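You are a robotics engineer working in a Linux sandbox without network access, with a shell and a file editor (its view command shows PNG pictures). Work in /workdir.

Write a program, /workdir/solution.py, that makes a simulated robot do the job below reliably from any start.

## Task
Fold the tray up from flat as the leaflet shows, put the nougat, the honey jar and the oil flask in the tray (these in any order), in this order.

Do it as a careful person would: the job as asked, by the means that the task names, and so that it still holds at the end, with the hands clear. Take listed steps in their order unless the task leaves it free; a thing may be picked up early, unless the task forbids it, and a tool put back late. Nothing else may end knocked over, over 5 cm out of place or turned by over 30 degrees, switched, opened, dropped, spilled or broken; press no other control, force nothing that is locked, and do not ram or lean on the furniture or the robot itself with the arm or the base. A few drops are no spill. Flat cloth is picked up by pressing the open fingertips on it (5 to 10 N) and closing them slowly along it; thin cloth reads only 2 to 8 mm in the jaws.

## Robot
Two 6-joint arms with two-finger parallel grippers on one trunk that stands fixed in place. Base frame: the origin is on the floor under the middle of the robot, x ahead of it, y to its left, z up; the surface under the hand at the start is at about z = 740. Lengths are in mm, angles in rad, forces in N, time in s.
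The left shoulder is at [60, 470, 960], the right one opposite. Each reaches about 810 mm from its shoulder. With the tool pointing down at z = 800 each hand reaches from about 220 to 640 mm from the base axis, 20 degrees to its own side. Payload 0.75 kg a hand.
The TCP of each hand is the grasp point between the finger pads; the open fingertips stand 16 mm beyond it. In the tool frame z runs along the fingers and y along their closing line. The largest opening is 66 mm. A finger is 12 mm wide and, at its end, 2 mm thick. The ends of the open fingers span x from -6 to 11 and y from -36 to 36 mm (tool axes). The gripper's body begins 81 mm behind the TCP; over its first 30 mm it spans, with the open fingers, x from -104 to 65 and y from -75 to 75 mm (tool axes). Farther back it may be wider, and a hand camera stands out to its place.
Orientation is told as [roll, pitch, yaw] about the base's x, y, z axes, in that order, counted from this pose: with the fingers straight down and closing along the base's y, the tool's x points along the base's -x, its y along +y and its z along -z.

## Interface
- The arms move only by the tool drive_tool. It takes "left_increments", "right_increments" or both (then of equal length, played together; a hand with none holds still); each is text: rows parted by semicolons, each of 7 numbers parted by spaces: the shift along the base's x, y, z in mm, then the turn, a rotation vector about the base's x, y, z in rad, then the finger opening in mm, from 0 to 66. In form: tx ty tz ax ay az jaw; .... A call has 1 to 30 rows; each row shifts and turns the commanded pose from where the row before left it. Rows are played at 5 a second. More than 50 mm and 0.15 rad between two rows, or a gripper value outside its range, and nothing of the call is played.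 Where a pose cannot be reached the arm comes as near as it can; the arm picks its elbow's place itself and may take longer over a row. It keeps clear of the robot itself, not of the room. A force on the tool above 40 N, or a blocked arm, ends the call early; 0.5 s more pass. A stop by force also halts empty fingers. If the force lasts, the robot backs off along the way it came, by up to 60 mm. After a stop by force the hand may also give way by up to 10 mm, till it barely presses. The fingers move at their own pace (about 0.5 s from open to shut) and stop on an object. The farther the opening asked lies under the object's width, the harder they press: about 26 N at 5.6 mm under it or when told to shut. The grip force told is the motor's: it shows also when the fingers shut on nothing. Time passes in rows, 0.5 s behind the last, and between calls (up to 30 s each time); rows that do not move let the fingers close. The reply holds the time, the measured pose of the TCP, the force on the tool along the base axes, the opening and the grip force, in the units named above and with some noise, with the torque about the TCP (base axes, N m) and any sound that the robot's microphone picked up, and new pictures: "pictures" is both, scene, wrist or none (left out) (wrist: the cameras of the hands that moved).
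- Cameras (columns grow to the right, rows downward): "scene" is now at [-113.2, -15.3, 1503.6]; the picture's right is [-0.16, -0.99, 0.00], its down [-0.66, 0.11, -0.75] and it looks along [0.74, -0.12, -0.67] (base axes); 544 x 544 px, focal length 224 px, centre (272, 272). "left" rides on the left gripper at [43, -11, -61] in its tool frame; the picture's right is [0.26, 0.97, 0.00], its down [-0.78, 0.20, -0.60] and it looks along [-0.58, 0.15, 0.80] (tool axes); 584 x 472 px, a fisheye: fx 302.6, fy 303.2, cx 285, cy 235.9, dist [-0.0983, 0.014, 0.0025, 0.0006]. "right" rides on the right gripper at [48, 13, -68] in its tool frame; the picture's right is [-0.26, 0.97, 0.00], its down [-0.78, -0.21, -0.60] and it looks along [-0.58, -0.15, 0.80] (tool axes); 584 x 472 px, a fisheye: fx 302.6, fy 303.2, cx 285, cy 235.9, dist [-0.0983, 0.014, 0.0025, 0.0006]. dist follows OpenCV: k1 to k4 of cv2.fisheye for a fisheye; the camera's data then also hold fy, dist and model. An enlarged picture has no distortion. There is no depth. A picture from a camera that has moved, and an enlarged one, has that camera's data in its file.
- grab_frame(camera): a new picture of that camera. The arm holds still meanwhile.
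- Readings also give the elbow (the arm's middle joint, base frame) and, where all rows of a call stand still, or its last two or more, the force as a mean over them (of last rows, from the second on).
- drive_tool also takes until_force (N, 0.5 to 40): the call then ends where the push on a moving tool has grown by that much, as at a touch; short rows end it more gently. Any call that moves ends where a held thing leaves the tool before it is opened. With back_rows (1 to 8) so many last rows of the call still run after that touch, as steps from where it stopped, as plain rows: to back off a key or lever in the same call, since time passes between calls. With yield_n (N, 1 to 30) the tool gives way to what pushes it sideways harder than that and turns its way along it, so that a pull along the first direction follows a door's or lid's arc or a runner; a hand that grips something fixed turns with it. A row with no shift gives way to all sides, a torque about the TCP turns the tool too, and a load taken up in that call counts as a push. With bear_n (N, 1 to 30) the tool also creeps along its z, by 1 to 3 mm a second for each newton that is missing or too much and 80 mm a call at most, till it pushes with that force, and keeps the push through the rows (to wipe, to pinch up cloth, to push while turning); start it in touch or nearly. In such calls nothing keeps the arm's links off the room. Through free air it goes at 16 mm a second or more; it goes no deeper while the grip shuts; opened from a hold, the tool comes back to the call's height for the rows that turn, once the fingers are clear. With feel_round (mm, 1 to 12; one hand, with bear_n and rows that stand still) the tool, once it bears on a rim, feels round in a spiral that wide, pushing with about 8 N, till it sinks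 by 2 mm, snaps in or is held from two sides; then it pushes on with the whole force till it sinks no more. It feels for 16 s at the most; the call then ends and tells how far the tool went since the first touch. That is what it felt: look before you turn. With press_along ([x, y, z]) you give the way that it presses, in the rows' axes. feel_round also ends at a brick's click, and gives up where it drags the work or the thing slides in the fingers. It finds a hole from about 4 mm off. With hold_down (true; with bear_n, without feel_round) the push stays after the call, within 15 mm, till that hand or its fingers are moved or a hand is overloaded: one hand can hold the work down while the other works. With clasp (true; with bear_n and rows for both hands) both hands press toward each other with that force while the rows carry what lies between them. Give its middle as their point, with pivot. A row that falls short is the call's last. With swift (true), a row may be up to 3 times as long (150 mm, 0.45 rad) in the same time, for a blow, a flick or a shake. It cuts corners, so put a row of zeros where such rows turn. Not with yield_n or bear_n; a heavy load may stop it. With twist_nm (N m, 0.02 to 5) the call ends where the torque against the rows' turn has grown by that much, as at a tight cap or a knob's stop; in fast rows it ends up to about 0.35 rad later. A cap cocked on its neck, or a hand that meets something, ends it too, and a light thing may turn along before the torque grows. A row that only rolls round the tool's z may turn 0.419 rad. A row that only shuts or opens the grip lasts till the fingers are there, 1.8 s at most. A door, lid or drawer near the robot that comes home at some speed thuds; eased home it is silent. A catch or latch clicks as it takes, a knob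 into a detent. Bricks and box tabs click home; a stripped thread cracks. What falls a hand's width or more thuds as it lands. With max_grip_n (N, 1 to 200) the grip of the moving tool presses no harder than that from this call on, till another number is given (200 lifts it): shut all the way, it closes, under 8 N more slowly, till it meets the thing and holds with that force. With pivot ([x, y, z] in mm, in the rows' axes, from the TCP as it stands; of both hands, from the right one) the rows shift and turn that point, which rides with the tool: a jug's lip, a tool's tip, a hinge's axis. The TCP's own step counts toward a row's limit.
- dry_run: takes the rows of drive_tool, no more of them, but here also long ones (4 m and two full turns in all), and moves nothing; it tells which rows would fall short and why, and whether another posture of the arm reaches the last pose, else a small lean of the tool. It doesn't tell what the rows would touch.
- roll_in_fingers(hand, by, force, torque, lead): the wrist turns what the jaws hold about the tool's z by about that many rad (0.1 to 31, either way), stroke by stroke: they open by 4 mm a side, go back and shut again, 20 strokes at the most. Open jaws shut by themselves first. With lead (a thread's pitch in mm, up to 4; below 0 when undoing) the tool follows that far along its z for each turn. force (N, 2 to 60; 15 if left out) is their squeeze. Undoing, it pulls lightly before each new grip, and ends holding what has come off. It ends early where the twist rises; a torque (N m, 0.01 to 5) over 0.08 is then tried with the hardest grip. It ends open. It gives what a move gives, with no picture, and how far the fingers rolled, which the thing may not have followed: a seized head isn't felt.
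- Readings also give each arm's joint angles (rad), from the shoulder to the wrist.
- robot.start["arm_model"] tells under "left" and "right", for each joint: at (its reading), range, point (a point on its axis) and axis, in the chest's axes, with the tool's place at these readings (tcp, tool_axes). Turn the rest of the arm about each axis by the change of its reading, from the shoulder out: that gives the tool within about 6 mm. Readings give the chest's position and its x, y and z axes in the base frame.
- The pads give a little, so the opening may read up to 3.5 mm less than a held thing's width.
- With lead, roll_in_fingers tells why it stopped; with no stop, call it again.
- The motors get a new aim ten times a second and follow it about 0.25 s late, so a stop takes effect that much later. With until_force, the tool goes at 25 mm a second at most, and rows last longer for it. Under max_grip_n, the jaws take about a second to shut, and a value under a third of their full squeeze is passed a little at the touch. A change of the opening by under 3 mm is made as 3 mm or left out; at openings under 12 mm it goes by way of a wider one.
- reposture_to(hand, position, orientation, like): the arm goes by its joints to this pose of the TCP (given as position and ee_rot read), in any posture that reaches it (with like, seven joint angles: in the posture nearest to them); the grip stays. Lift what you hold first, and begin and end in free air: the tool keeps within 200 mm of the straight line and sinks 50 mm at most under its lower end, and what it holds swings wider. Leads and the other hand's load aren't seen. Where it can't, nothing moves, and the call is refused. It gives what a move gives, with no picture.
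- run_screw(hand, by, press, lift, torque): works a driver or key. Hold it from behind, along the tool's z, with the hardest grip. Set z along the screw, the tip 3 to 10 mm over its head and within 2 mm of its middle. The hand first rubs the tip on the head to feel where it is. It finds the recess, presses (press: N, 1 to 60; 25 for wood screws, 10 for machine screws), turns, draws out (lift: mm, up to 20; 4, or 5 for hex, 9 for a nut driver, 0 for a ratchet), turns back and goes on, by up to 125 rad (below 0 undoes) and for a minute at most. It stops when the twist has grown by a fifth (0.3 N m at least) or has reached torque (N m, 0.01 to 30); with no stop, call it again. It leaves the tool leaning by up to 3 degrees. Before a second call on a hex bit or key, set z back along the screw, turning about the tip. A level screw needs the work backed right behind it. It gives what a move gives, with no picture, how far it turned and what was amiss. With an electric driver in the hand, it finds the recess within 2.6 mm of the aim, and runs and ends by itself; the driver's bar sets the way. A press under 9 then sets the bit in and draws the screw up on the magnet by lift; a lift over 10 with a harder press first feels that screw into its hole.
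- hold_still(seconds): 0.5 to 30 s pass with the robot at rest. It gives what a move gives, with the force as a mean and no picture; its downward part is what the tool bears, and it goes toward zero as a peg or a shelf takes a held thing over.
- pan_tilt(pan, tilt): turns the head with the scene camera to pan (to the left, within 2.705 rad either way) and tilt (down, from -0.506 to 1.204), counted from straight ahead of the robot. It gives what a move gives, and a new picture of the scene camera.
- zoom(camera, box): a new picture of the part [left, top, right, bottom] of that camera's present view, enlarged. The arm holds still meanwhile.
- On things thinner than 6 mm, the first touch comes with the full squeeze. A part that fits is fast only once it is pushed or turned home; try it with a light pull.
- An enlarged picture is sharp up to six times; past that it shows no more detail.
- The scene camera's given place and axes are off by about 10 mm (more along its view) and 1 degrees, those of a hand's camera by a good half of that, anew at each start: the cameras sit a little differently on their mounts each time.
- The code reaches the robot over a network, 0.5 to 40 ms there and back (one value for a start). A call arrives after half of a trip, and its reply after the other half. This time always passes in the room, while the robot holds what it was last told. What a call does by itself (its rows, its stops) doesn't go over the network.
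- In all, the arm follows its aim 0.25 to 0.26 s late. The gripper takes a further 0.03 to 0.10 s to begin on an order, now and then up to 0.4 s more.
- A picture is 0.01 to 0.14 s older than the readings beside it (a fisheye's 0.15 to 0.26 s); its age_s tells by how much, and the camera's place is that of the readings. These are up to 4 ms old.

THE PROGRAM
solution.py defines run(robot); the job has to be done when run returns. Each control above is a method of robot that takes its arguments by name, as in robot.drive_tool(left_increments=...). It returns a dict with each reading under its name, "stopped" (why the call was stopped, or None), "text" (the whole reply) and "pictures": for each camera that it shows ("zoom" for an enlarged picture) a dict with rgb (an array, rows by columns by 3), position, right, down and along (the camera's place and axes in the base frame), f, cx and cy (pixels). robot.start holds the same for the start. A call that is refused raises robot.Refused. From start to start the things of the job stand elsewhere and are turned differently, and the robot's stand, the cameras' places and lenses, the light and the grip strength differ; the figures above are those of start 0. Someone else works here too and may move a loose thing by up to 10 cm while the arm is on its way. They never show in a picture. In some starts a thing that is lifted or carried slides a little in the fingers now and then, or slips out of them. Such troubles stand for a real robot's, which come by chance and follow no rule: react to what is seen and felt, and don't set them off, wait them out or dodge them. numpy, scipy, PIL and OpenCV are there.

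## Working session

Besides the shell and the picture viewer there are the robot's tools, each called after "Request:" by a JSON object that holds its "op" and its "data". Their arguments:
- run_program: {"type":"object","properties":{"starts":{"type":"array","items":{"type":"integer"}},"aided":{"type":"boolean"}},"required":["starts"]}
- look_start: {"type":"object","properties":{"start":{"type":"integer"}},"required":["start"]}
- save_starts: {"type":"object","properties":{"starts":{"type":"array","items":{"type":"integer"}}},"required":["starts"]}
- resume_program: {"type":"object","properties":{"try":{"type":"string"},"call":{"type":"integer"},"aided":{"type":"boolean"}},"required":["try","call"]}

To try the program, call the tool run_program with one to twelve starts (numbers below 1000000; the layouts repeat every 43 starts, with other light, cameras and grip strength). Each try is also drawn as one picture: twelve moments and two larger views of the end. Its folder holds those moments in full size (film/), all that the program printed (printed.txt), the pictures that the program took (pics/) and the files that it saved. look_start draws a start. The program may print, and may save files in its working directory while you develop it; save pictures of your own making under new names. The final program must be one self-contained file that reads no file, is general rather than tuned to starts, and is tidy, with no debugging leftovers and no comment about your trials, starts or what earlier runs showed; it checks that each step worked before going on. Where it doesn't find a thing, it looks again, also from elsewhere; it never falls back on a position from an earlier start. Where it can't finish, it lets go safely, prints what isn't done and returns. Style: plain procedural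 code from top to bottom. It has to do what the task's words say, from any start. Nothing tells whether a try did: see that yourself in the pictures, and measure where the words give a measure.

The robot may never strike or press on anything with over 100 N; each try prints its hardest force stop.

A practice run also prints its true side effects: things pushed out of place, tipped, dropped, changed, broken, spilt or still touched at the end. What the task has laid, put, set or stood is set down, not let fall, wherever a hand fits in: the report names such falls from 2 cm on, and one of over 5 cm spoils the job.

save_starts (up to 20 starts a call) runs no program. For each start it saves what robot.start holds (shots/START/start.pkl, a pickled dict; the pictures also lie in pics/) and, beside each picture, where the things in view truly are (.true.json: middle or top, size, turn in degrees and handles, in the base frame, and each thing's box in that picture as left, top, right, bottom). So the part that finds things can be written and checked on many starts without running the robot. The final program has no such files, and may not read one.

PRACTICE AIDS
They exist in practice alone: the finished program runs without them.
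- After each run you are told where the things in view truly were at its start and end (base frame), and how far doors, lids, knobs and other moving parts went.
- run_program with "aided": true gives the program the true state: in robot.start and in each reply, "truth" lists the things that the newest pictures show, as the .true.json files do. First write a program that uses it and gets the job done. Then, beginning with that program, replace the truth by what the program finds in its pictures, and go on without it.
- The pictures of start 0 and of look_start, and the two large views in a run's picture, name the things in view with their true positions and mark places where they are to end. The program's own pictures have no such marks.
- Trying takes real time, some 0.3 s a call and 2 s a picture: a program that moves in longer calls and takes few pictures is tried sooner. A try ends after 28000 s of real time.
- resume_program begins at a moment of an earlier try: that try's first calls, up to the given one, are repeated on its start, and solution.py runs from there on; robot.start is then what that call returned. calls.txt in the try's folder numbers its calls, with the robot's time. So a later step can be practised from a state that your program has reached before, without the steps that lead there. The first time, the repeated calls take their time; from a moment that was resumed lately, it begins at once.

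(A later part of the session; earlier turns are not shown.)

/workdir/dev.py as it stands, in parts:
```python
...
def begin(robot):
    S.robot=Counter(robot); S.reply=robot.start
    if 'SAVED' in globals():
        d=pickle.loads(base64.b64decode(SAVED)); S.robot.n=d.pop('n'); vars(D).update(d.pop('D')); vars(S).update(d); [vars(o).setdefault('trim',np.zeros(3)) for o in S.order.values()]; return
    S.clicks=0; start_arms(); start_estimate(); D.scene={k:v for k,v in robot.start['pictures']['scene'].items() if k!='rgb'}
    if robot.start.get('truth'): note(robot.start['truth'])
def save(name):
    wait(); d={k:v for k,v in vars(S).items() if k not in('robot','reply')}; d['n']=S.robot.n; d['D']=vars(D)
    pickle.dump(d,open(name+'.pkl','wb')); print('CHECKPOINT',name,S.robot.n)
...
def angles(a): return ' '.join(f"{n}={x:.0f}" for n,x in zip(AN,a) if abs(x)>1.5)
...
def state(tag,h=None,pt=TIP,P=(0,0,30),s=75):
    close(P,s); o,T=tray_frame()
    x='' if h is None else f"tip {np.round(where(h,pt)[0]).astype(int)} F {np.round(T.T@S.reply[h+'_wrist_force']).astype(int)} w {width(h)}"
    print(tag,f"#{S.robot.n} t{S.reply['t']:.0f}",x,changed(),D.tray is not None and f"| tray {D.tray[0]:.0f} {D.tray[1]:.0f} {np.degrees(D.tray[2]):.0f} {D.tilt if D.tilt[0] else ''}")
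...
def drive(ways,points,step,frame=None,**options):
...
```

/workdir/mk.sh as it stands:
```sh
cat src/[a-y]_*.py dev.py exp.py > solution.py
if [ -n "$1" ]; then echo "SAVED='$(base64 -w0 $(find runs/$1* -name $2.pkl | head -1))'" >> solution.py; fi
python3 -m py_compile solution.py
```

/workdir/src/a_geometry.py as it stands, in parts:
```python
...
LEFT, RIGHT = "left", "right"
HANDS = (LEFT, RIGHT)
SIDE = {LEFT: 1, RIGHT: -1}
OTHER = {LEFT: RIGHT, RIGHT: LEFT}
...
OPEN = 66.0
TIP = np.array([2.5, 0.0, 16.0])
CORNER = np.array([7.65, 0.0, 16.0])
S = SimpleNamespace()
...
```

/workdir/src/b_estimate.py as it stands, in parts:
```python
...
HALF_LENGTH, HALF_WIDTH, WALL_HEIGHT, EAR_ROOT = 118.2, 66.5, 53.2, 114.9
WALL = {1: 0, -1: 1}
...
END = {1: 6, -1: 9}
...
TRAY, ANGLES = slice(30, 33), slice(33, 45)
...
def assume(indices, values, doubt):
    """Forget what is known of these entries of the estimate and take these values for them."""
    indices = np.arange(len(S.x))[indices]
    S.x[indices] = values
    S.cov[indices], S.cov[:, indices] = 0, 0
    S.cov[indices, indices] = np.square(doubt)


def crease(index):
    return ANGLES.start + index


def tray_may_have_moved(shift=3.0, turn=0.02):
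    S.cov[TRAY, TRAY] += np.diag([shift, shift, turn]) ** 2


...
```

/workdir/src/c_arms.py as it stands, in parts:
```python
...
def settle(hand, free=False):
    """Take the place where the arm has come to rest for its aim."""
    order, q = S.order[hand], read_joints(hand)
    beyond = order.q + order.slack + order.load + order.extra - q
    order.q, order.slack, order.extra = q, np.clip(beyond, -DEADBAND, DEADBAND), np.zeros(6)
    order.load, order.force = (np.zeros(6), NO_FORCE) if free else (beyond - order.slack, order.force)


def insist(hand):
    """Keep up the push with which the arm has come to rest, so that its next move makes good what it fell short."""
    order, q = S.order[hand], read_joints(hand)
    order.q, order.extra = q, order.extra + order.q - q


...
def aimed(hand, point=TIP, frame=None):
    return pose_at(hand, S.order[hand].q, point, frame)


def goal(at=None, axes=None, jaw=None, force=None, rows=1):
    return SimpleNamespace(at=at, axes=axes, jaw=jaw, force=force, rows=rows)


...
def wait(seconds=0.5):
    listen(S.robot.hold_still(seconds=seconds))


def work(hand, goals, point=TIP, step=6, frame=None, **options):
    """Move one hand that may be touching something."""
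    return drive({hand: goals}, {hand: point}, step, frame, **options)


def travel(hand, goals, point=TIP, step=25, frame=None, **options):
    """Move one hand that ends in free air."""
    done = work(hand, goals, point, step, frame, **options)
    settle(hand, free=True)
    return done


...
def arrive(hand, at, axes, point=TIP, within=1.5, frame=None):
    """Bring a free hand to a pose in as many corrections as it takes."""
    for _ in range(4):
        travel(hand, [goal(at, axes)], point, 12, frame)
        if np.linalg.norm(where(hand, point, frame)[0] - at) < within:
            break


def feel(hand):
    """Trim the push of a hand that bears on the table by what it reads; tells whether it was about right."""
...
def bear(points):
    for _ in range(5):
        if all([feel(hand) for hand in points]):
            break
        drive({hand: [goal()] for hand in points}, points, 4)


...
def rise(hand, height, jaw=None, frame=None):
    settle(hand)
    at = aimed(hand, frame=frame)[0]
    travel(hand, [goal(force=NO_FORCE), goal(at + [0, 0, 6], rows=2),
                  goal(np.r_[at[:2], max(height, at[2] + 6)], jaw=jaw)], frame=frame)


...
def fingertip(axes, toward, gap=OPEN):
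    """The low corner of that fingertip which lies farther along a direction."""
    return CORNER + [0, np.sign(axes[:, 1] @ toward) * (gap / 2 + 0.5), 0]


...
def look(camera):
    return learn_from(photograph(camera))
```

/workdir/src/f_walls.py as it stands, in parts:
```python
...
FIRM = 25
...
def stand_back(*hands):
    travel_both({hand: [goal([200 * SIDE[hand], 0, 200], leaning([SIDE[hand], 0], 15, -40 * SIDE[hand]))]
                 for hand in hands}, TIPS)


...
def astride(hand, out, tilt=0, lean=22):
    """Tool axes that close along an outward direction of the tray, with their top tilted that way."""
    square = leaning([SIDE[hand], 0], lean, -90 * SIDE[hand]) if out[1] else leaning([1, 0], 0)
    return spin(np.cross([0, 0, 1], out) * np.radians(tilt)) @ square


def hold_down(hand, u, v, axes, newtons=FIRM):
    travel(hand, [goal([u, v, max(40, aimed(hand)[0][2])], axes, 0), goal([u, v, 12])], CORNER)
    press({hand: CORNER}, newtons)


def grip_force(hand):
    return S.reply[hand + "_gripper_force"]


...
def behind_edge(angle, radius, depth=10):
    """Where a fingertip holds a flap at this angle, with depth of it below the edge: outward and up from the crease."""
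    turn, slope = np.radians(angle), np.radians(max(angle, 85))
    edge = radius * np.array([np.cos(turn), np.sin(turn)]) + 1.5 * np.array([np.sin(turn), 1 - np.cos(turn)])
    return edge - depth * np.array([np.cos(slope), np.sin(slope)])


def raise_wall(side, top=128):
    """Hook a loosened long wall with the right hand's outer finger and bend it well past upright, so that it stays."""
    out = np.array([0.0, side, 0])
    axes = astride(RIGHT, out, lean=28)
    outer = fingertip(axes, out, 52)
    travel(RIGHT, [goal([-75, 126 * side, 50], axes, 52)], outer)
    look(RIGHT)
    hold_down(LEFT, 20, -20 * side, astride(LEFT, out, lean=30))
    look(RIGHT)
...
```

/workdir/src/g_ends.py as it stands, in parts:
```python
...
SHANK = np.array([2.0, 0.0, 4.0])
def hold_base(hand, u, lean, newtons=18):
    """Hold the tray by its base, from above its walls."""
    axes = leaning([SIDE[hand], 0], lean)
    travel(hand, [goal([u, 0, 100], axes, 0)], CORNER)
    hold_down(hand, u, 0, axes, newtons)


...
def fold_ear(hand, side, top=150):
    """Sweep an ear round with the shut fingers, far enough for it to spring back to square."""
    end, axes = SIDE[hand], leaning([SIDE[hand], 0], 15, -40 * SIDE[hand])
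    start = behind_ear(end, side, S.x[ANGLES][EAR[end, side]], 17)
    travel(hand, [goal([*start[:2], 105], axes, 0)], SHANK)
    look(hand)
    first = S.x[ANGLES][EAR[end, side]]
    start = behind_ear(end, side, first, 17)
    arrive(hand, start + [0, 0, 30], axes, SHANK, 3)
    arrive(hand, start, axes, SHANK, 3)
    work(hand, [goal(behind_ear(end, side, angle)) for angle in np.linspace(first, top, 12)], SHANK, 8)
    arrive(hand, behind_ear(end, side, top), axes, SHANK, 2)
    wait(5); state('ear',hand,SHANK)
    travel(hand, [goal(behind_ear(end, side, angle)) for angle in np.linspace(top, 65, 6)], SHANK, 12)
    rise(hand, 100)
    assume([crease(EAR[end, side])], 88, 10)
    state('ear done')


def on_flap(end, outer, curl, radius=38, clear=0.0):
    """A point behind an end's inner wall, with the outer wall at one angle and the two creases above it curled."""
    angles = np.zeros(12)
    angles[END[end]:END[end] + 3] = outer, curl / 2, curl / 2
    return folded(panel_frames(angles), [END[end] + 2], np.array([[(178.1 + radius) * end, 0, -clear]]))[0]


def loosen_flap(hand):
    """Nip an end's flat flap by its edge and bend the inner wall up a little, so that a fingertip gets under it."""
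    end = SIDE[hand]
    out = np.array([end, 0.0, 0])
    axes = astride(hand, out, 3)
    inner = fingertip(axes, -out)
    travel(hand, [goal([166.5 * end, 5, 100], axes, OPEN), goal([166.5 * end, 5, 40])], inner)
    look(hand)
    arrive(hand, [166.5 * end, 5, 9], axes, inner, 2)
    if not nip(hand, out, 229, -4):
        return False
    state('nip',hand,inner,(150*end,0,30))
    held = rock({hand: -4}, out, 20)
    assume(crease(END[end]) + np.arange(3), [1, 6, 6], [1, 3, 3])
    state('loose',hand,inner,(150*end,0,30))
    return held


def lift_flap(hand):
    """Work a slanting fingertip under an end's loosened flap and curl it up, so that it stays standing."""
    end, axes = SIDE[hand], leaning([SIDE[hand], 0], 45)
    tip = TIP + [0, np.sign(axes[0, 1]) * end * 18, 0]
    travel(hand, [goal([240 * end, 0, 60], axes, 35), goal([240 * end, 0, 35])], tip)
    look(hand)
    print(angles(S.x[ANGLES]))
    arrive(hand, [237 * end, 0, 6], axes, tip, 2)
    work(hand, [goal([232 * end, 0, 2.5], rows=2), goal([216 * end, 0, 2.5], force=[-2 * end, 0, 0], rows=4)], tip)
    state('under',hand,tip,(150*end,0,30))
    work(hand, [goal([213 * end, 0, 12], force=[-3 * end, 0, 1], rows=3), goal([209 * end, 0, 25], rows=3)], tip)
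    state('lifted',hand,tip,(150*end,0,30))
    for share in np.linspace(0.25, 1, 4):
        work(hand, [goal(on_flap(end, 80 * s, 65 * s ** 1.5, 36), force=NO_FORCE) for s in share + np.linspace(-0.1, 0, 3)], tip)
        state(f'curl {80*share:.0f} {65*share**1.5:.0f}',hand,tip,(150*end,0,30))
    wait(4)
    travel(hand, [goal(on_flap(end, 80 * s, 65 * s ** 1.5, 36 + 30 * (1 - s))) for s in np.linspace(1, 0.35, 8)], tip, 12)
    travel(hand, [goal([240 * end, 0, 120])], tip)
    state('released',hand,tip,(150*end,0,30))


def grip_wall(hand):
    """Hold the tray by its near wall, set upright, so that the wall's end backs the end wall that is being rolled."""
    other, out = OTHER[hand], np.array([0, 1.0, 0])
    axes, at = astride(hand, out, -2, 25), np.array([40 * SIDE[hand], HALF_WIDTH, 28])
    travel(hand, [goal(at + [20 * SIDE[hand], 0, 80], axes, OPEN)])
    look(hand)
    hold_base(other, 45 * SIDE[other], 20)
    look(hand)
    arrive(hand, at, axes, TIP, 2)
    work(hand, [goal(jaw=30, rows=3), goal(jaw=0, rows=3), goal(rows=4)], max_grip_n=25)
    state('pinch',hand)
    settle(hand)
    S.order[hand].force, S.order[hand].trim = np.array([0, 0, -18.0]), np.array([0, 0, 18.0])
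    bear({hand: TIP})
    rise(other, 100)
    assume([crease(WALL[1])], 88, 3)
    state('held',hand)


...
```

Request:
{"op": "resume_program", "data": {"try": "043_start14", "call": 213, "aided": true}}

```text
start 14: the program ran to its end; ended at 432 s after 62 calls; force stops 0; side effects: wg tray is still touched; picture: runs/048_start14/film.png
truly, at the start (base frame, mm): tray middle [375.0, 17.0, 741.0], turned -72.0 degrees; nougat middle [591.0, 193.0, 756.0], turned -134.0 degrees; tray inside top [379.0, 18.0, 743.0], turned -72.0 degrees; honey jar middle [378.0, 412.0, 772.0], turned -175.0 degrees; oil flask middle [362.0, -396.0, 803.0], turned -42.0 degrees; tray front wall middle [287.0, -12.0, 741.0], turned to 0.0 degrees (shut 90.0, open 0.0); tray right front ear middle [333.0, -149.0, 741.0], turned to 0.0 degrees (shut 90.0, open 0.0); tray left wall top middle [321.0, 183.0, 741.0], turned to 0.0 degrees (shut 90.0, open 0.0); tray left inner wall middle [312.0, 211.0, 741.0], turned to 0.0 degrees (shut 90.0, open 0.0); tray left outer wall middle [330.0, 155.0, 741.0], turned to 0.0 degrees (shut 90.0, open 0.0); tray left front ear middle [243.0, 126.0, 741.0], turned to 0.0 degrees (shut 90.0, open 0.0); tray right outer wall middle [421.0, -121.0, 741.0], turned to 0.0 degrees (shut 90.0, open 0.0); tray right wall top middle [430.0, -149.0, 741.0], turned to 0.0 degrees (shut 90.0, open 0.0); tray left back ear middle [418.0, 183.0, 741.0], turned to 0.0 degrees (shut 90.0, open 0.0); tray right inner wall middle [439.0, -177.0, 741.0], turned to 0.0 degrees (shut 90.0, open 0.0); tray right back ear middle [508.0, -92.0, 741.0], turned to 0.0 degrees (shut 90.0, open 0.0)
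truly, at the end (base frame, mm): tray middle [387.0, 1.0, 741.0], turned -88.0 degrees; nougat middle [591.0, 193.0, 756.0], turned -134.0 degrees; tray inside top [391.0, 1.0, 743.0], turned -88.0 degrees; honey jar middle [378.0, 412.0, 772.0], turned -175.0 degrees; oil flask middle [362.0, -396.0, 803.0], turned -42.0 degrees; tray front wall middle [320.0, -2.0, 768.0], turned to 86.9 degrees (shut 90.0, open 0.0); tray back wall middle [461.0, 3.0, 767.0], turned to 75.2 degrees (shut 90.0, open 0.0); tray right front ear middle [319.0, -146.0, 766.0], turned to -11.6 degrees (shut 90.0, open 0.0); tray left outer wall middle [382.0, 146.0, 742.0], turned to 0.1 degrees (shut 90.0, open 0.0); tray left back ear middle [455.0, 148.0, 766.0], turned to -0.0 degrees (shut 90.0, open 0.0); tray right outer wall middle [392.0, -144.0, 742.0], turned to 0.1 degrees (shut 90.0, open 0.0); tray left front ear middle [309.0, 142.0, 766.0], turned to -11.6 degrees (shut 90.0, open 0.0); tray left wall top middle [381.0, 176.0, 742.0], turned to 0.1 degrees (shut 90.0, open 0.0); tray right wall top middle [393.0, -174.0, 742.0], turned to 0.1 degrees (shut 90.0, open 0.0); tray right back ear middle [465.0, -141.0, 766.0], turned to 0.0 degrees (shut 90.0, open 0.0); tray left inner wall middle [380.0, 205.0, 742.0], turned to -0.0 degrees (shut 90.0, open 0.0)
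truly, parts that move: tray front wall turns from 90 (shut) to 0 (open) degrees: 0 at the start, 0 to 146 on the way, 86.9 at the end; tray right front ear turns from 90 (shut) to 0 (open) degrees: 0 at the start, -27.2 to 0 on the way, -11.6 at the end; tray left wall top turns from 90 (shut) to 0 (open) degrees: 0 at the start, 0 to 0.2 on the way, 0.1 at the end; tray left inner wall turns from 90 (shut) to 0 (open) degrees: 0 at the start, 0 to 0 on the way, -0 at the end; tray left outer wall turns from 90 (shut) to 0 (open) degrees: 0 at the start, 0 to 0.5 on the way, 0.1 at the end; tray left front ear turns from 90 (shut) to 0 (open) degrees: 0 at the start, -27.2 to 0 on the way, -11.6 at the end; tray right outer wall turns from 90 (shut) to 0 (open) degrees: 0 at the start, 0 to 0.1 on the way, 0.1 at the end; tray right wall top turns from 90 (shut) to 0 (open) degrees: 0 at the start, 0 to 0.1 on the way, 0.1 at the end
top 128 [30] #230 t283 tip [-29  40  40] F [0 3 0] w 52.9 N=126 F=75 | tray 386 0 92 
back #232 t286  N=75 | tray 386 0 92 
top 128 [30, 30] #241 t352 tip [-29  41  34] F [0 3 2] w 52.8 N=130 | tray 386 0 92 
back #243 t354  N=77 | tray 386 0 92 
top 138 [6] #251 t367 tip [-28  39  31] F [-5 10  4] w 53.3 N=135 LN=-2 RN=-2 | tray 386 0 92 
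back #253 t370  N=80 | tray 386 0 92 
top 150 [6] #261 t383 tip [-23  32  30] F [-12  15  20] w 53.7 N=142 LN=-14 RN=-14 | tray 386 0 92 
back #263 t385  N=84 LN=-1 RN=-1 | tray 386 0 92 
top 160 [6] #271 t399 tip [-21  32  25] F [-9 17 30] w 53.6 N=146 LN=-27 RN=-27 | tray 387 1 92 
back #273 t402  N=87 LN=-12 RN=-12 | tray 387 1 92 
later #275 t432   | tray 387 1 92
```

```bash
cd /workdir; python3 - <<'E'
s=open('src/f_walls.py').read()
a=s.index("def raise_wall(")
s=s[:a]+'''def raise_wall(side, top):
    """Hook a loosened long wall with the right hand's outer finger and bend it far past upright, so that it stays."""
    out = np.array([0.0, side, 0])
    axes = astride(RIGHT, out, lean=28)
    outer = fingertip(axes, out, 52)

    def on_arc(angle, newtons, clear=0):
        reach, up = behind_edge(angle, WALL_HEIGHT, 10 if clear == 0 else 13)
        slope = np.radians(max(angle, 70))
        return goal(np.array([-30, side * (HALF_WIDTH + reach + clear), max(up, 5)]),
                    force=newtons * np.array([0, -side * np.sin(slope), np.cos(slope)]))

    travel(RIGHT, [goal([-75, 126 * side, 75], axes, 52)], outer)
    look(RIGHT)
    hold_down(LEFT, 20, -20 * side, astride(LEFT, out, lean=30))
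    look(RIGHT)
    first = S.x[crease(WALL[side])]
    start = on_arc(first, 0, 8).at
    travel(RIGHT, [goal([*start[:2], 75]), goal(start + [0, 0, 8])], outer)
    arrive(RIGHT, start, axes, outer, 2)
    work(RIGHT, [on_arc(first, 3), on_arc(first + 3, 5)], outer)
    for angle in [a for a in (35, 50, 70, 90, 110, 122, 128, 130, 136, 142, 146, 150) if first + 8 < a <= top] + [top]:
        drive({RIGHT: [on_arc(angle, 6)], LEFT: [goal(force=[0, 4 * side, -FIRM])]}, {RIGHT: outer, LEFT: CORNER}, 6)
        if np.linalg.norm(S.reply["right_wrist_force"]) > FIRM:
            break
        insist(RIGHT)
        feel(LEFT)
    wait(6); state('top',RIGHT,outer)
    drive({RIGHT: [on_arc(back, 0) for back in np.linspace(angle, 65, 9)], LEFT: [goal(force=[0, 0, -FIRM])]},
          {RIGHT: outer, LEFT: CORNER}, 12)
    rise(RIGHT, 90)
    rise(LEFT, 90)
    assume([crease(WALL[side])], 0.58 * angle, 8)
    tray_may_have_moved()
    state('back',RIGHT,outer)
'''
s=s.replace("travel(hand, [goal([u, v, max(40, aimed(hand)[0][2])], axes, 0), goal([u, v, 12])], CORNER)","travel(hand, [goal([u, v, max(75, aimed(hand)[0][2])], axes, 0), goal([u, v, 14])], CORNER)")
open('src/f_walls.py','w').write(s)
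s=open('src/g_ends.py').read()
a=s.index("def grip_wall(")
s=s[:a]+'''def pinch_wall(hand, side):
    out = np.array([0.0, side, 0])
    axes, at = astride(hand, out, -2, 25), np.array([40 * SIDE[hand], HALF_WIDTH * side, 28])
    travel(hand, [goal(at + [15 * SIDE[hand], 0, 60], axes, OPEN)])
    look(hand)
    arrive(hand, at, axes, TIP, 2)
    work(hand, [goal(jaw=30, rows=3), goal(jaw=0, rows=3), goal(rows=4)], max_grip_n=25)
    assume([crease(WALL[side])], 88, 4)
    state('pinch',hand)


def square_walls(hand):
    """Set both long walls upright, and hold the tray by the far one, whose end then backs the end wall."""
    other = OTHER[hand]
    travel(hand, [goal([60 * SIDE[hand], HALF_WIDTH, 100], astride(hand, np.array([0, 1, 0]), 0, 25), OPEN)])
    hold_base(other, 45 * SIDE[other], 20)
    pinch_wall(hand, 1)
    work(hand, [goal(jaw=OPEN), goal(rows=3)])
    rise(hand, 90)
    pinch_wall(hand, -1)
    settle(hand)
    S.order[hand].force, S.order[hand].trim = np.array([0, 0, -20.0]), np.array([0, 0, 20.0])
    bear({hand: TIP})
    rise(other, 100)
    state('held',hand)


def roll_end(hand):
    """Push the standing flap over with the inner finger, back it with the outer one, and pinch the two walls home."""
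    end = SIDE[hand]
    out = np.array([end, 0.0, 0])
    axes = astride(hand, out, 20)
    way = np.sign(axes[:, 1] @ out)
    inner = TIP - way * np.array([0, 28.5, 0])
    travel(hand, [goal([225 * end, 0, 130], axes, 54)], inner)
    look(hand)
    print(angles(S.x[ANGLES]))
    travel(hand, [goal([205 * end, 0, 75])], inner)
    for outer, curl in ((70, 15), (90, 22), (91, 45), (91, 68), (91, 90)):
        arrive(hand, on_flap(end, outer, curl, 38), axes, inner, 2)
        if curl>30: state(f'push {outer} {curl}',hand,inner,(110*end,0,50),60)
    for curl, lean in ((105, 16), (120, 12), (135, 8), (150, 5), (165, 2), (180, 0)):
        at, axes = on_flap(end, 90, curl, 38), astride(hand, out, lean)
        gap = (120.5 + 3 * (curl < 110) - end * at[0]) / np.cos(np.radians(lean))
        middle = at + way * axes[:, 1] * gap / 2
        work(hand, [goal(middle, axes, gap - 1, [0, 0, -8 * np.sin(np.radians(curl))], rows=3), goal()], max_grip_n=25)
        state(f'roll {curl} gap {gap:.0f} g{grip_force(hand):.0f} {middle}',hand,TIP,(110*end,0,50),60); S.robot.grab_frame(camera=OTHER[hand])
    work(hand, [goal(jaw=0), goal(rows=8)])
    state(f'pinch g{grip_force(hand):.0f}',hand,TIP,(110*end,0,50),60); S.robot.grab_frame(camera=OTHER[hand])
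    work(hand, [goal(jaw=50), goal(rows=3)])
    rise(hand, 100)
    state('rolled',hand,TIP,(110*end,0,50),60)
'''
s=s.replace("; state('ear',hand,SHANK)","").replace("    print(angles(S.x[ANGLES]))\n    arrive(hand, [237","    arrive(hand, [237").replace("        state(f'curl {80*share:.0f} {65*share**1.5:.0f}',hand,tip,(150*end,0,30))\n","")
s=s.replace("on_flap(end, 80 * s, 65 * s ** 1.5, 36)","on_flap(end, 88 * s, 22, 36)").replace("on_flap(end, 80 * s, 65 * s ** 1.5, 36 + 30 * (1 - s))","on_flap(end, 88 * s, 22 * s, 36 + 30 * (1 - s))")
s=s.replace("    state('released'","    assume(crease(END[end]) + np.arange(3), [50, 2, 10], [8, 3, 4])\n    state('released'").replace("    state('lifted',hand,tip,(150*end,0,30))\n","").replace("    state('nip',hand,inner,(150*end,0,30))\n","")
open('src/g_ends.py','w').write(s)
E
cat > exp.py <<'E'
def run(robot):
    begin(robot)
    raise_wall(1,150)
    for hand in HANDS:
        stand_back(hand)
        hold_base(OTHER[hand],-10*SIDE[hand],20)
        for side in(1,-1): fold_ear(hand,side)
        rise(OTHER[hand],100)
    save('ears')
    hand=L
    stand_back(R)
    if not loosen_flap(hand): return
    rise(hand,100)
    square_walls(R)
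    lift_flap(hand)
    save('flap')
    roll_end(L)
E
sh mk.sh 043_start14 walls
```

```text
(no output)
```

Request:
{"op": "resume_program", "data": {"try": "043_start14", "call": 213, "aided": true}}

```text
start 14: the program ran to its end; ended at 507 s after 212 calls; force stops 0; side effects: wg tray back is still touched; picture: runs/049_start14/film.png
truly, at the start (base frame, mm): tray middle [375.0, 17.0, 741.0], turned -72.0 degrees; nougat middle [591.0, 193.0, 756.0], turned -134.0 degrees; tray inside top [379.0, 18.0, 743.0], turned -72.0 degrees; honey jar middle [378.0, 412.0, 772.0], turned -175.0 degrees; oil flask middle [362.0, -396.0, 803.0], turned -42.0 degrees; tray front wall middle [287.0, -12.0, 741.0], turned to 0.0 degrees (shut 90.0, open 0.0); tray right front ear middle [333.0, -149.0, 741.0], turned to 0.0 degrees (shut 90.0, open 0.0); tray left wall top middle [321.0, 183.0, 741.0], turned to 0.0 degrees (shut 90.0, open 0.0); tray left inner wall middle [312.0, 211.0, 741.0], turned to 0.0 degrees (shut 90.0, open 0.0); tray left outer wall middle [330.0, 155.0, 741.0], turned to 0.0 degrees (shut 90.0, open 0.0); tray left front ear middle [243.0, 126.0, 741.0], turned to 0.0 degrees (shut 90.0, open 0.0); tray right outer wall middle [421.0, -121.0, 741.0], turned to 0.0 degrees (shut 90.0, open 0.0); tray right wall top middle [430.0, -149.0, 741.0], turned to 0.0 degrees (shut 90.0, open 0.0); tray left back ear middle [418.0, 183.0, 741.0], turned to 0.0 degrees (shut 90.0, open 0.0); tray right inner wall middle [439.0, -177.0, 741.0], turned to 0.0 degrees (shut 90.0, open 0.0); tray right back ear middle [508.0, -92.0, 741.0], turned to 0.0 degrees (shut 90.0, open 0.0)
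truly, at the end (base frame, mm): tray middle [390.0, 0.0, 742.0], turned -85.0 degrees; nougat middle [591.0, 193.0, 756.0], turned -134.0 degrees; tray inside top [394.0, 0.0, 743.0], turned -85.0 degrees; honey jar middle [378.0, 412.0, 772.0], turned -175.0 degrees; oil flask middle [362.0, -396.0, 803.0], turned -42.0 degrees; tray back wall middle [456.0, 6.0, 768.0], turned to 91.2 degrees (shut 90.0, open 0.0); tray left inner wall middle [378.0, 126.0, 800.0], turned to 61.9 degrees (shut 90.0, open 0.0); tray left wall top middle [376.0, 150.0, 787.0], turned to 42.8 degrees (shut 90.0, open 0.0); tray left front ear middle [339.0, 112.0, 771.0], turned to 85.9 degrees (shut 90.0, open 0.0); tray left outer wall middle [378.0, 134.0, 763.0], turned to 51.5 degrees (shut 90.0, open 0.0); tray left back ear middle [416.0, 118.0, 766.0], turned to 88.2 degrees (shut 90.0, open 0.0); tray right back ear middle [470.0, -138.0, 767.0], turned to -1.4 degrees (shut 90.0, open 0.0); tray right outer wall middle [403.0, -145.0, 742.0], turned to 0.8 degrees (shut 90.0, open 0.0); tray right front ear middle [360.0, -120.0, 771.0], turned to 87.4 degrees (shut 90.0, open 0.0); tray front wall middle [320.0, -7.0, 768.0], turned to 82.1 degrees (shut 90.0, open 0.0); tray right wall top middle [406.0, -175.0, 742.0], turned to 0.1 degrees (shut 90.0, open 0.0)
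truly, parts that move: tray front wall turns from 90 (shut) to 0 (open) degrees: 0 at the start, 0 to 138.2 on the way, 82.1 at the end; tray right front ear turns from 90 (shut) to 0 (open) degrees: 0 at the start, -7.4 to 154.6 on the way, 87.4 at the end; tray left wall top turns from 90 (shut) to 0 (open) degrees: 0 at the start, 0 to 80 on the way, 42.8 at the end; tray left inner wall turns from 90 (shut) to 0 (open) degrees: 0 at the start, 0 to 110.5 on the way, 61.9 at the end; tray left outer wall turns from 90 (shut) to 0 (open) degrees: 0 at the start, -0.1 to 90.5 on the way, 51.5 at the end; tray left front ear turns from 90 (shut) to 0 (open) degrees: 0 at the start, -7.4 to 152.4 on the way, 85.9 at the end; tray right outer wall turns from 90 (shut) to 0 (open) degrees: 0 at the start, 0 to 0.8 on the way, 0.8 at the end; tray right wall top turns from 90 (shut) to 0 (open) degrees: 0 at the start, 0 to 0.1 on the way, 0.1 at the end
top #236 t263 tip [-27  31  32] F [-12  12  16] w 53.6 N=138 F=75 LN=-7 RN=-7 | tray 387 -1 91 
back #240 t269 tip [-26  88  88] F [ 0 -1 -4] w 52.3 N=82 LN=-1 RN=-1 | tray 387 -1 92 
ear done #257 t300  N=70 LN=90 | tray 395 -3 89 
ear done #273 t326  F=60 LF=85 | tray 389 -3 94 
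ear done #296 t361  N=72 RN=88 | tray 389 -3 94 
ear done #313 t386  F=57 RF=-2 | tray 389 -3 94 
CHECKPOINT ears 315
rocked #336 t414  LF=89 Lt=9 Li=21 | tray 389 -1 95 
loose #339 t417 tip [166   7  30] F [ 2  0 -4] w 66.0 LF=85 Lt=0 Li=6 | tray 388 -2 94 
pinch #351 t434 tip [-37  64  30] F [-1  1  5] w 2.0 N=90 | tray 388 -2 94 
pinch #360 t446 tip [-40 -63  28] F [ 4 -5  0] w 2.0 N=82 F=91 | tray 391 -1 96 
held #367 t452 tip [-41 -62  27] F [ 2 -2 19] w 2.0 F=92 | tray 391 -2 96 
under #375 t460 tip [221  -4   1] F [12  4 14] w 35.0  | tray 391 -2 96 
released #384 t479 tip [241   0 118] F [-2 -5 -3] w 35.0 LF=88 Lo=46 Lt=1 Li=8 | tray 391 -2 96 
CHECKPOINT flap 385
N=82 F=91 LN=87 LF=89 RN=82 RF=89 Lo=48 Lt=2 Li=10
push 91 45 #394 t489 tip [90 -1 89] F [6 4 3] w 53.8 LF=90 Lo=90 Lt=20 Li=21 | tray 391 -2 96 
push 91 68 #396 t490 tip [78 -1 75] F [6 3 4] w 54.0 LN=91 Lt=44 | tray 391 -2 96 
push 91 90 #401 t493 tip [75  1 59] F [-5 -5  0] w 54.3 LN=90 Lo=86 Lt=71 Li=20 | tray 391 -2 96 
roll 105 gap 50 g1 [99.6  0.  43.6] #403 t494 tip [105   2  37] F [3 1 4] w 48.5 N=84 LN=88 Lo=83 Lt=74 Li=45 | tray 391 -2 96 
roll 120 gap 43 g1 [99.6  0.  35.9] #406 t496 tip [104   4  31] F [3 3 4] w 41.9 N=85 Lo=85 Li=58 | tray 391 -2 96 
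roll 135 gap 37 g0 [102.3   0.   28.9] #409 t497 tip [105   5  23] F [5 4 3] w 36.1 Lo=87 Lt=80 Li=66 | tray 391 -2 96 
roll 150 gap 29 g1 [106.   0.  23.] #412 t498 tip [106   6  19] F [2 3 4] w 28.6 Lt=78 Li=77 | tray 391 -2 96 
roll 165 gap 20 g1 [110.4   0.   18.9] #415 t500 tip [109   6  18] F [2 4 3] w 18.5 LN=89 Lo=89 Lt=75 Li=92 | tray 391 -2 96 
  # 417 stopped stopped in row 4 (left hand): the held thing left the tool; the commanded pose is now the 
roll 180 gap 11 g24 [115.2   0.   16.7] #418 t501 tip [112   6  17] F [-2 -1  3] w 8.5 N=84 Lo=90 Lt=70 Li=110 | tray 391 -2 96 
pinch g24 #421 t504 tip [112   6  18] F [-3 -3  3] w 8.5  | tray 391 -2 96 
rolled #425 t507 tip [112   7  94] F [ 0  0 -4] w 50.2 N=82 LN=86 LF=88 Lo=52 Lt=43 Li=62 | tray 390 0 95
```

```bash
cd /workdir && ls && wc -l src/*.py dev.py exp.py && cat mk.sh lg.sh && cat src/a_geometry.py
```

```text
__pycache__
dev.py
exp.py
lg.sh
mk.sh
mont.py
old
pics
runs
shots
solution.py
src
start0
summ.py
t1.py
t2.py
t3.py
t4.py
t5.py
t6.py
tl.py
tmp
  126 src/a_geometry.py
  259 src/b_estimate.py
  192 src/c_arms.py
  201 src/f_walls.py
  134 src/g_ends.py
   63 dev.py
   17 exp.py
  992 total
cat src/[a-y]_*.py dev.py exp.py > solution.py
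if [ -n "$1" ]; then echo "SAVED='$(base64 -w0 $(find runs/$1* -name $2.pkl | head -1))'" >> solution.py; fi
python3 -m py_compile solution.py
f=$(find runs/$1* -name log.txt|head -1); awk -v a=$2 -v b=$3 '$1>=a && $1<=b' $f
"""Fold a roll-end card tray from its flat blank and stand the nougat, the honey jar and the oil flask in it.

Lengths are in mm. The tray's frame has u along its length (to the robot's left), v across it (toward the robot)
and z up from the table. One running estimate holds the arms' joint offsets, the cameras' mounts, the tray's place
and the angles of its twelve creases; every look at the tray's outline refines it.
"""
from types import SimpleNamespace

import cv2
import numpy as np
from scipy.spatial.transform import Rotation

LEFT, RIGHT = "left", "right"
HANDS = (LEFT, RIGHT)
SIDE = {LEFT: 1, RIGHT: -1}
OTHER = {LEFT: RIGHT, RIGHT: LEFT}
TABLE_Z = 740.0
TABLE = (np.array([0, 0, TABLE_Z]), np.eye(3))
DOWN = np.diag([-1.0, 1.0, -1.0])
OPEN = 66.0
TIP = np.array([2.5, 0.0, 16.0])
CORNER = np.array([7.65, 0.0, 16.0])

S = SimpleNamespace()


class Trouble(Exception):
    """A step did not work and could not be put right."""


# ---------------------------------------------------------------- geometry

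def spin(vector):
    angle = np.linalg.norm(vector)
    x, y, z = np.asarray(vector, float) / (angle + 1e-12)
    k = np.array([[0, -z, y], [z, 0, -x], [-y, x, 0]])
    return np.eye(3) + np.sin(angle) * k + (1 - np.cos(angle)) * k @ k


def spin_of(matrix):
    return Rotation.from_matrix(matrix).as_rotvec()


def about(axis, degrees):
    return spin(np.eye(3)[axis] * np.radians(degrees))


def orthonormal(matrix):
    u, _, v = np.linalg.svd(matrix)
    return u @ v


def unit(vector):
    vector = np.asarray(vector, float)
    return vector / (np.linalg.norm(vector, axis=-1, keepdims=True) + 1e-9)


def project(picture, points, place, axes):
    q = (np.asarray(points, float) - place) @ axes
    if picture.get("model") == "fisheye":
        r = np.hypot(q[..., 0], q[..., 1]) + 1e-9
        angle = np.minimum(np.arctan2(r, q[..., 2]), 2.0)
        scale = angle * np.polyval([*picture["dist"][::-1], 1], angle ** 2) / r
    else:
        scale = 1 / np.maximum(q[..., 2], 1e-3)
    return np.stack([picture["cx"] + picture["f"] * scale * q[..., 0],
                     picture["cy"] + picture.get("fy", picture["f"]) * scale * q[..., 1]], -1)


def sample(image, pixels):
    pixels = np.asarray(pixels, np.float32)
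    return cv2.remap(image, pixels[..., 0], pixels[..., 1], cv2.INTER_LINEAR, borderMode=cv2.BORDER_CONSTANT)


def stated_camera(picture):
    axes = np.array([picture["right"], picture["down"], picture["along"]], float).T
    return np.array(picture["position"], float), orthonormal(axes)


# ---------------------------------------------------------------- the arms' kinematics

JOINTS = [0, 1, 3, 4, 5, 6]


def arm_model(hand):
    told, chest = S.reply["arm_model"][hand], np.array([0, 0, 960.0])
    return SimpleNamespace(at=np.array(told["at"])[JOINTS], points=np.array(told["point"])[JOINTS] + chest,
                           axes=unit(np.array(told["axis"])[JOINTS]), limits=np.array(told["range"])[JOINTS],
                           tcp=np.array(told["tcp"]) + chest, tool=orthonormal(np.array(told["tool_axes"]).T))


def forward(hand, q):
    """The tool's place, its axes and its Jacobian at the joint angles q."""
    arm = S.arm[hand]
    turn, shift, points, axes = np.eye(3), np.zeros(3), [], []
    for point, axis, angle in zip(arm.points, arm.axes, q - arm.at):
        points.append(turn @ point + shift)
        axes.append(turn @ axis)
        step = spin(axis * angle)
        shift, turn = shift + turn @ (point - step @ point), turn @ step
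    place = turn @ arm.tcp + shift
    return place, turn @ arm.tool, np.vstack([np.cross(axes, place - np.array(points)).T, np.transpose(axes)])


def inverse(hand, place, axes, q):
    weight = np.array([1, 1, 1, 200, 200, 200.0])
    for _ in range(30):
        p, r, jacobian = forward(hand, q)
        error = np.r_[place - p, spin_of(axes @ r.T)] * weight
        if np.linalg.norm(error) < 0.01:
            break
        jacobian = jacobian * weight[:, None]
        step = np.linalg.solve(jacobian.T @ jacobian + np.eye(6), jacobian.T @ error)
        q = q + step * min(1, 0.4 / (abs(step).max() + 1e-12))
    return q


def read_pose(hand):
    turn = Rotation.from_euler("xyz", S.reply[hand + "_ee_rot"]).as_matrix()
    return np.array(S.reply[hand + "_position"], float), turn @ DOWN


def read_joints(hand):
    return inverse(hand, *read_pose(hand), np.array(S.reply[hand + "_joint angles"])[JOINTS])
```

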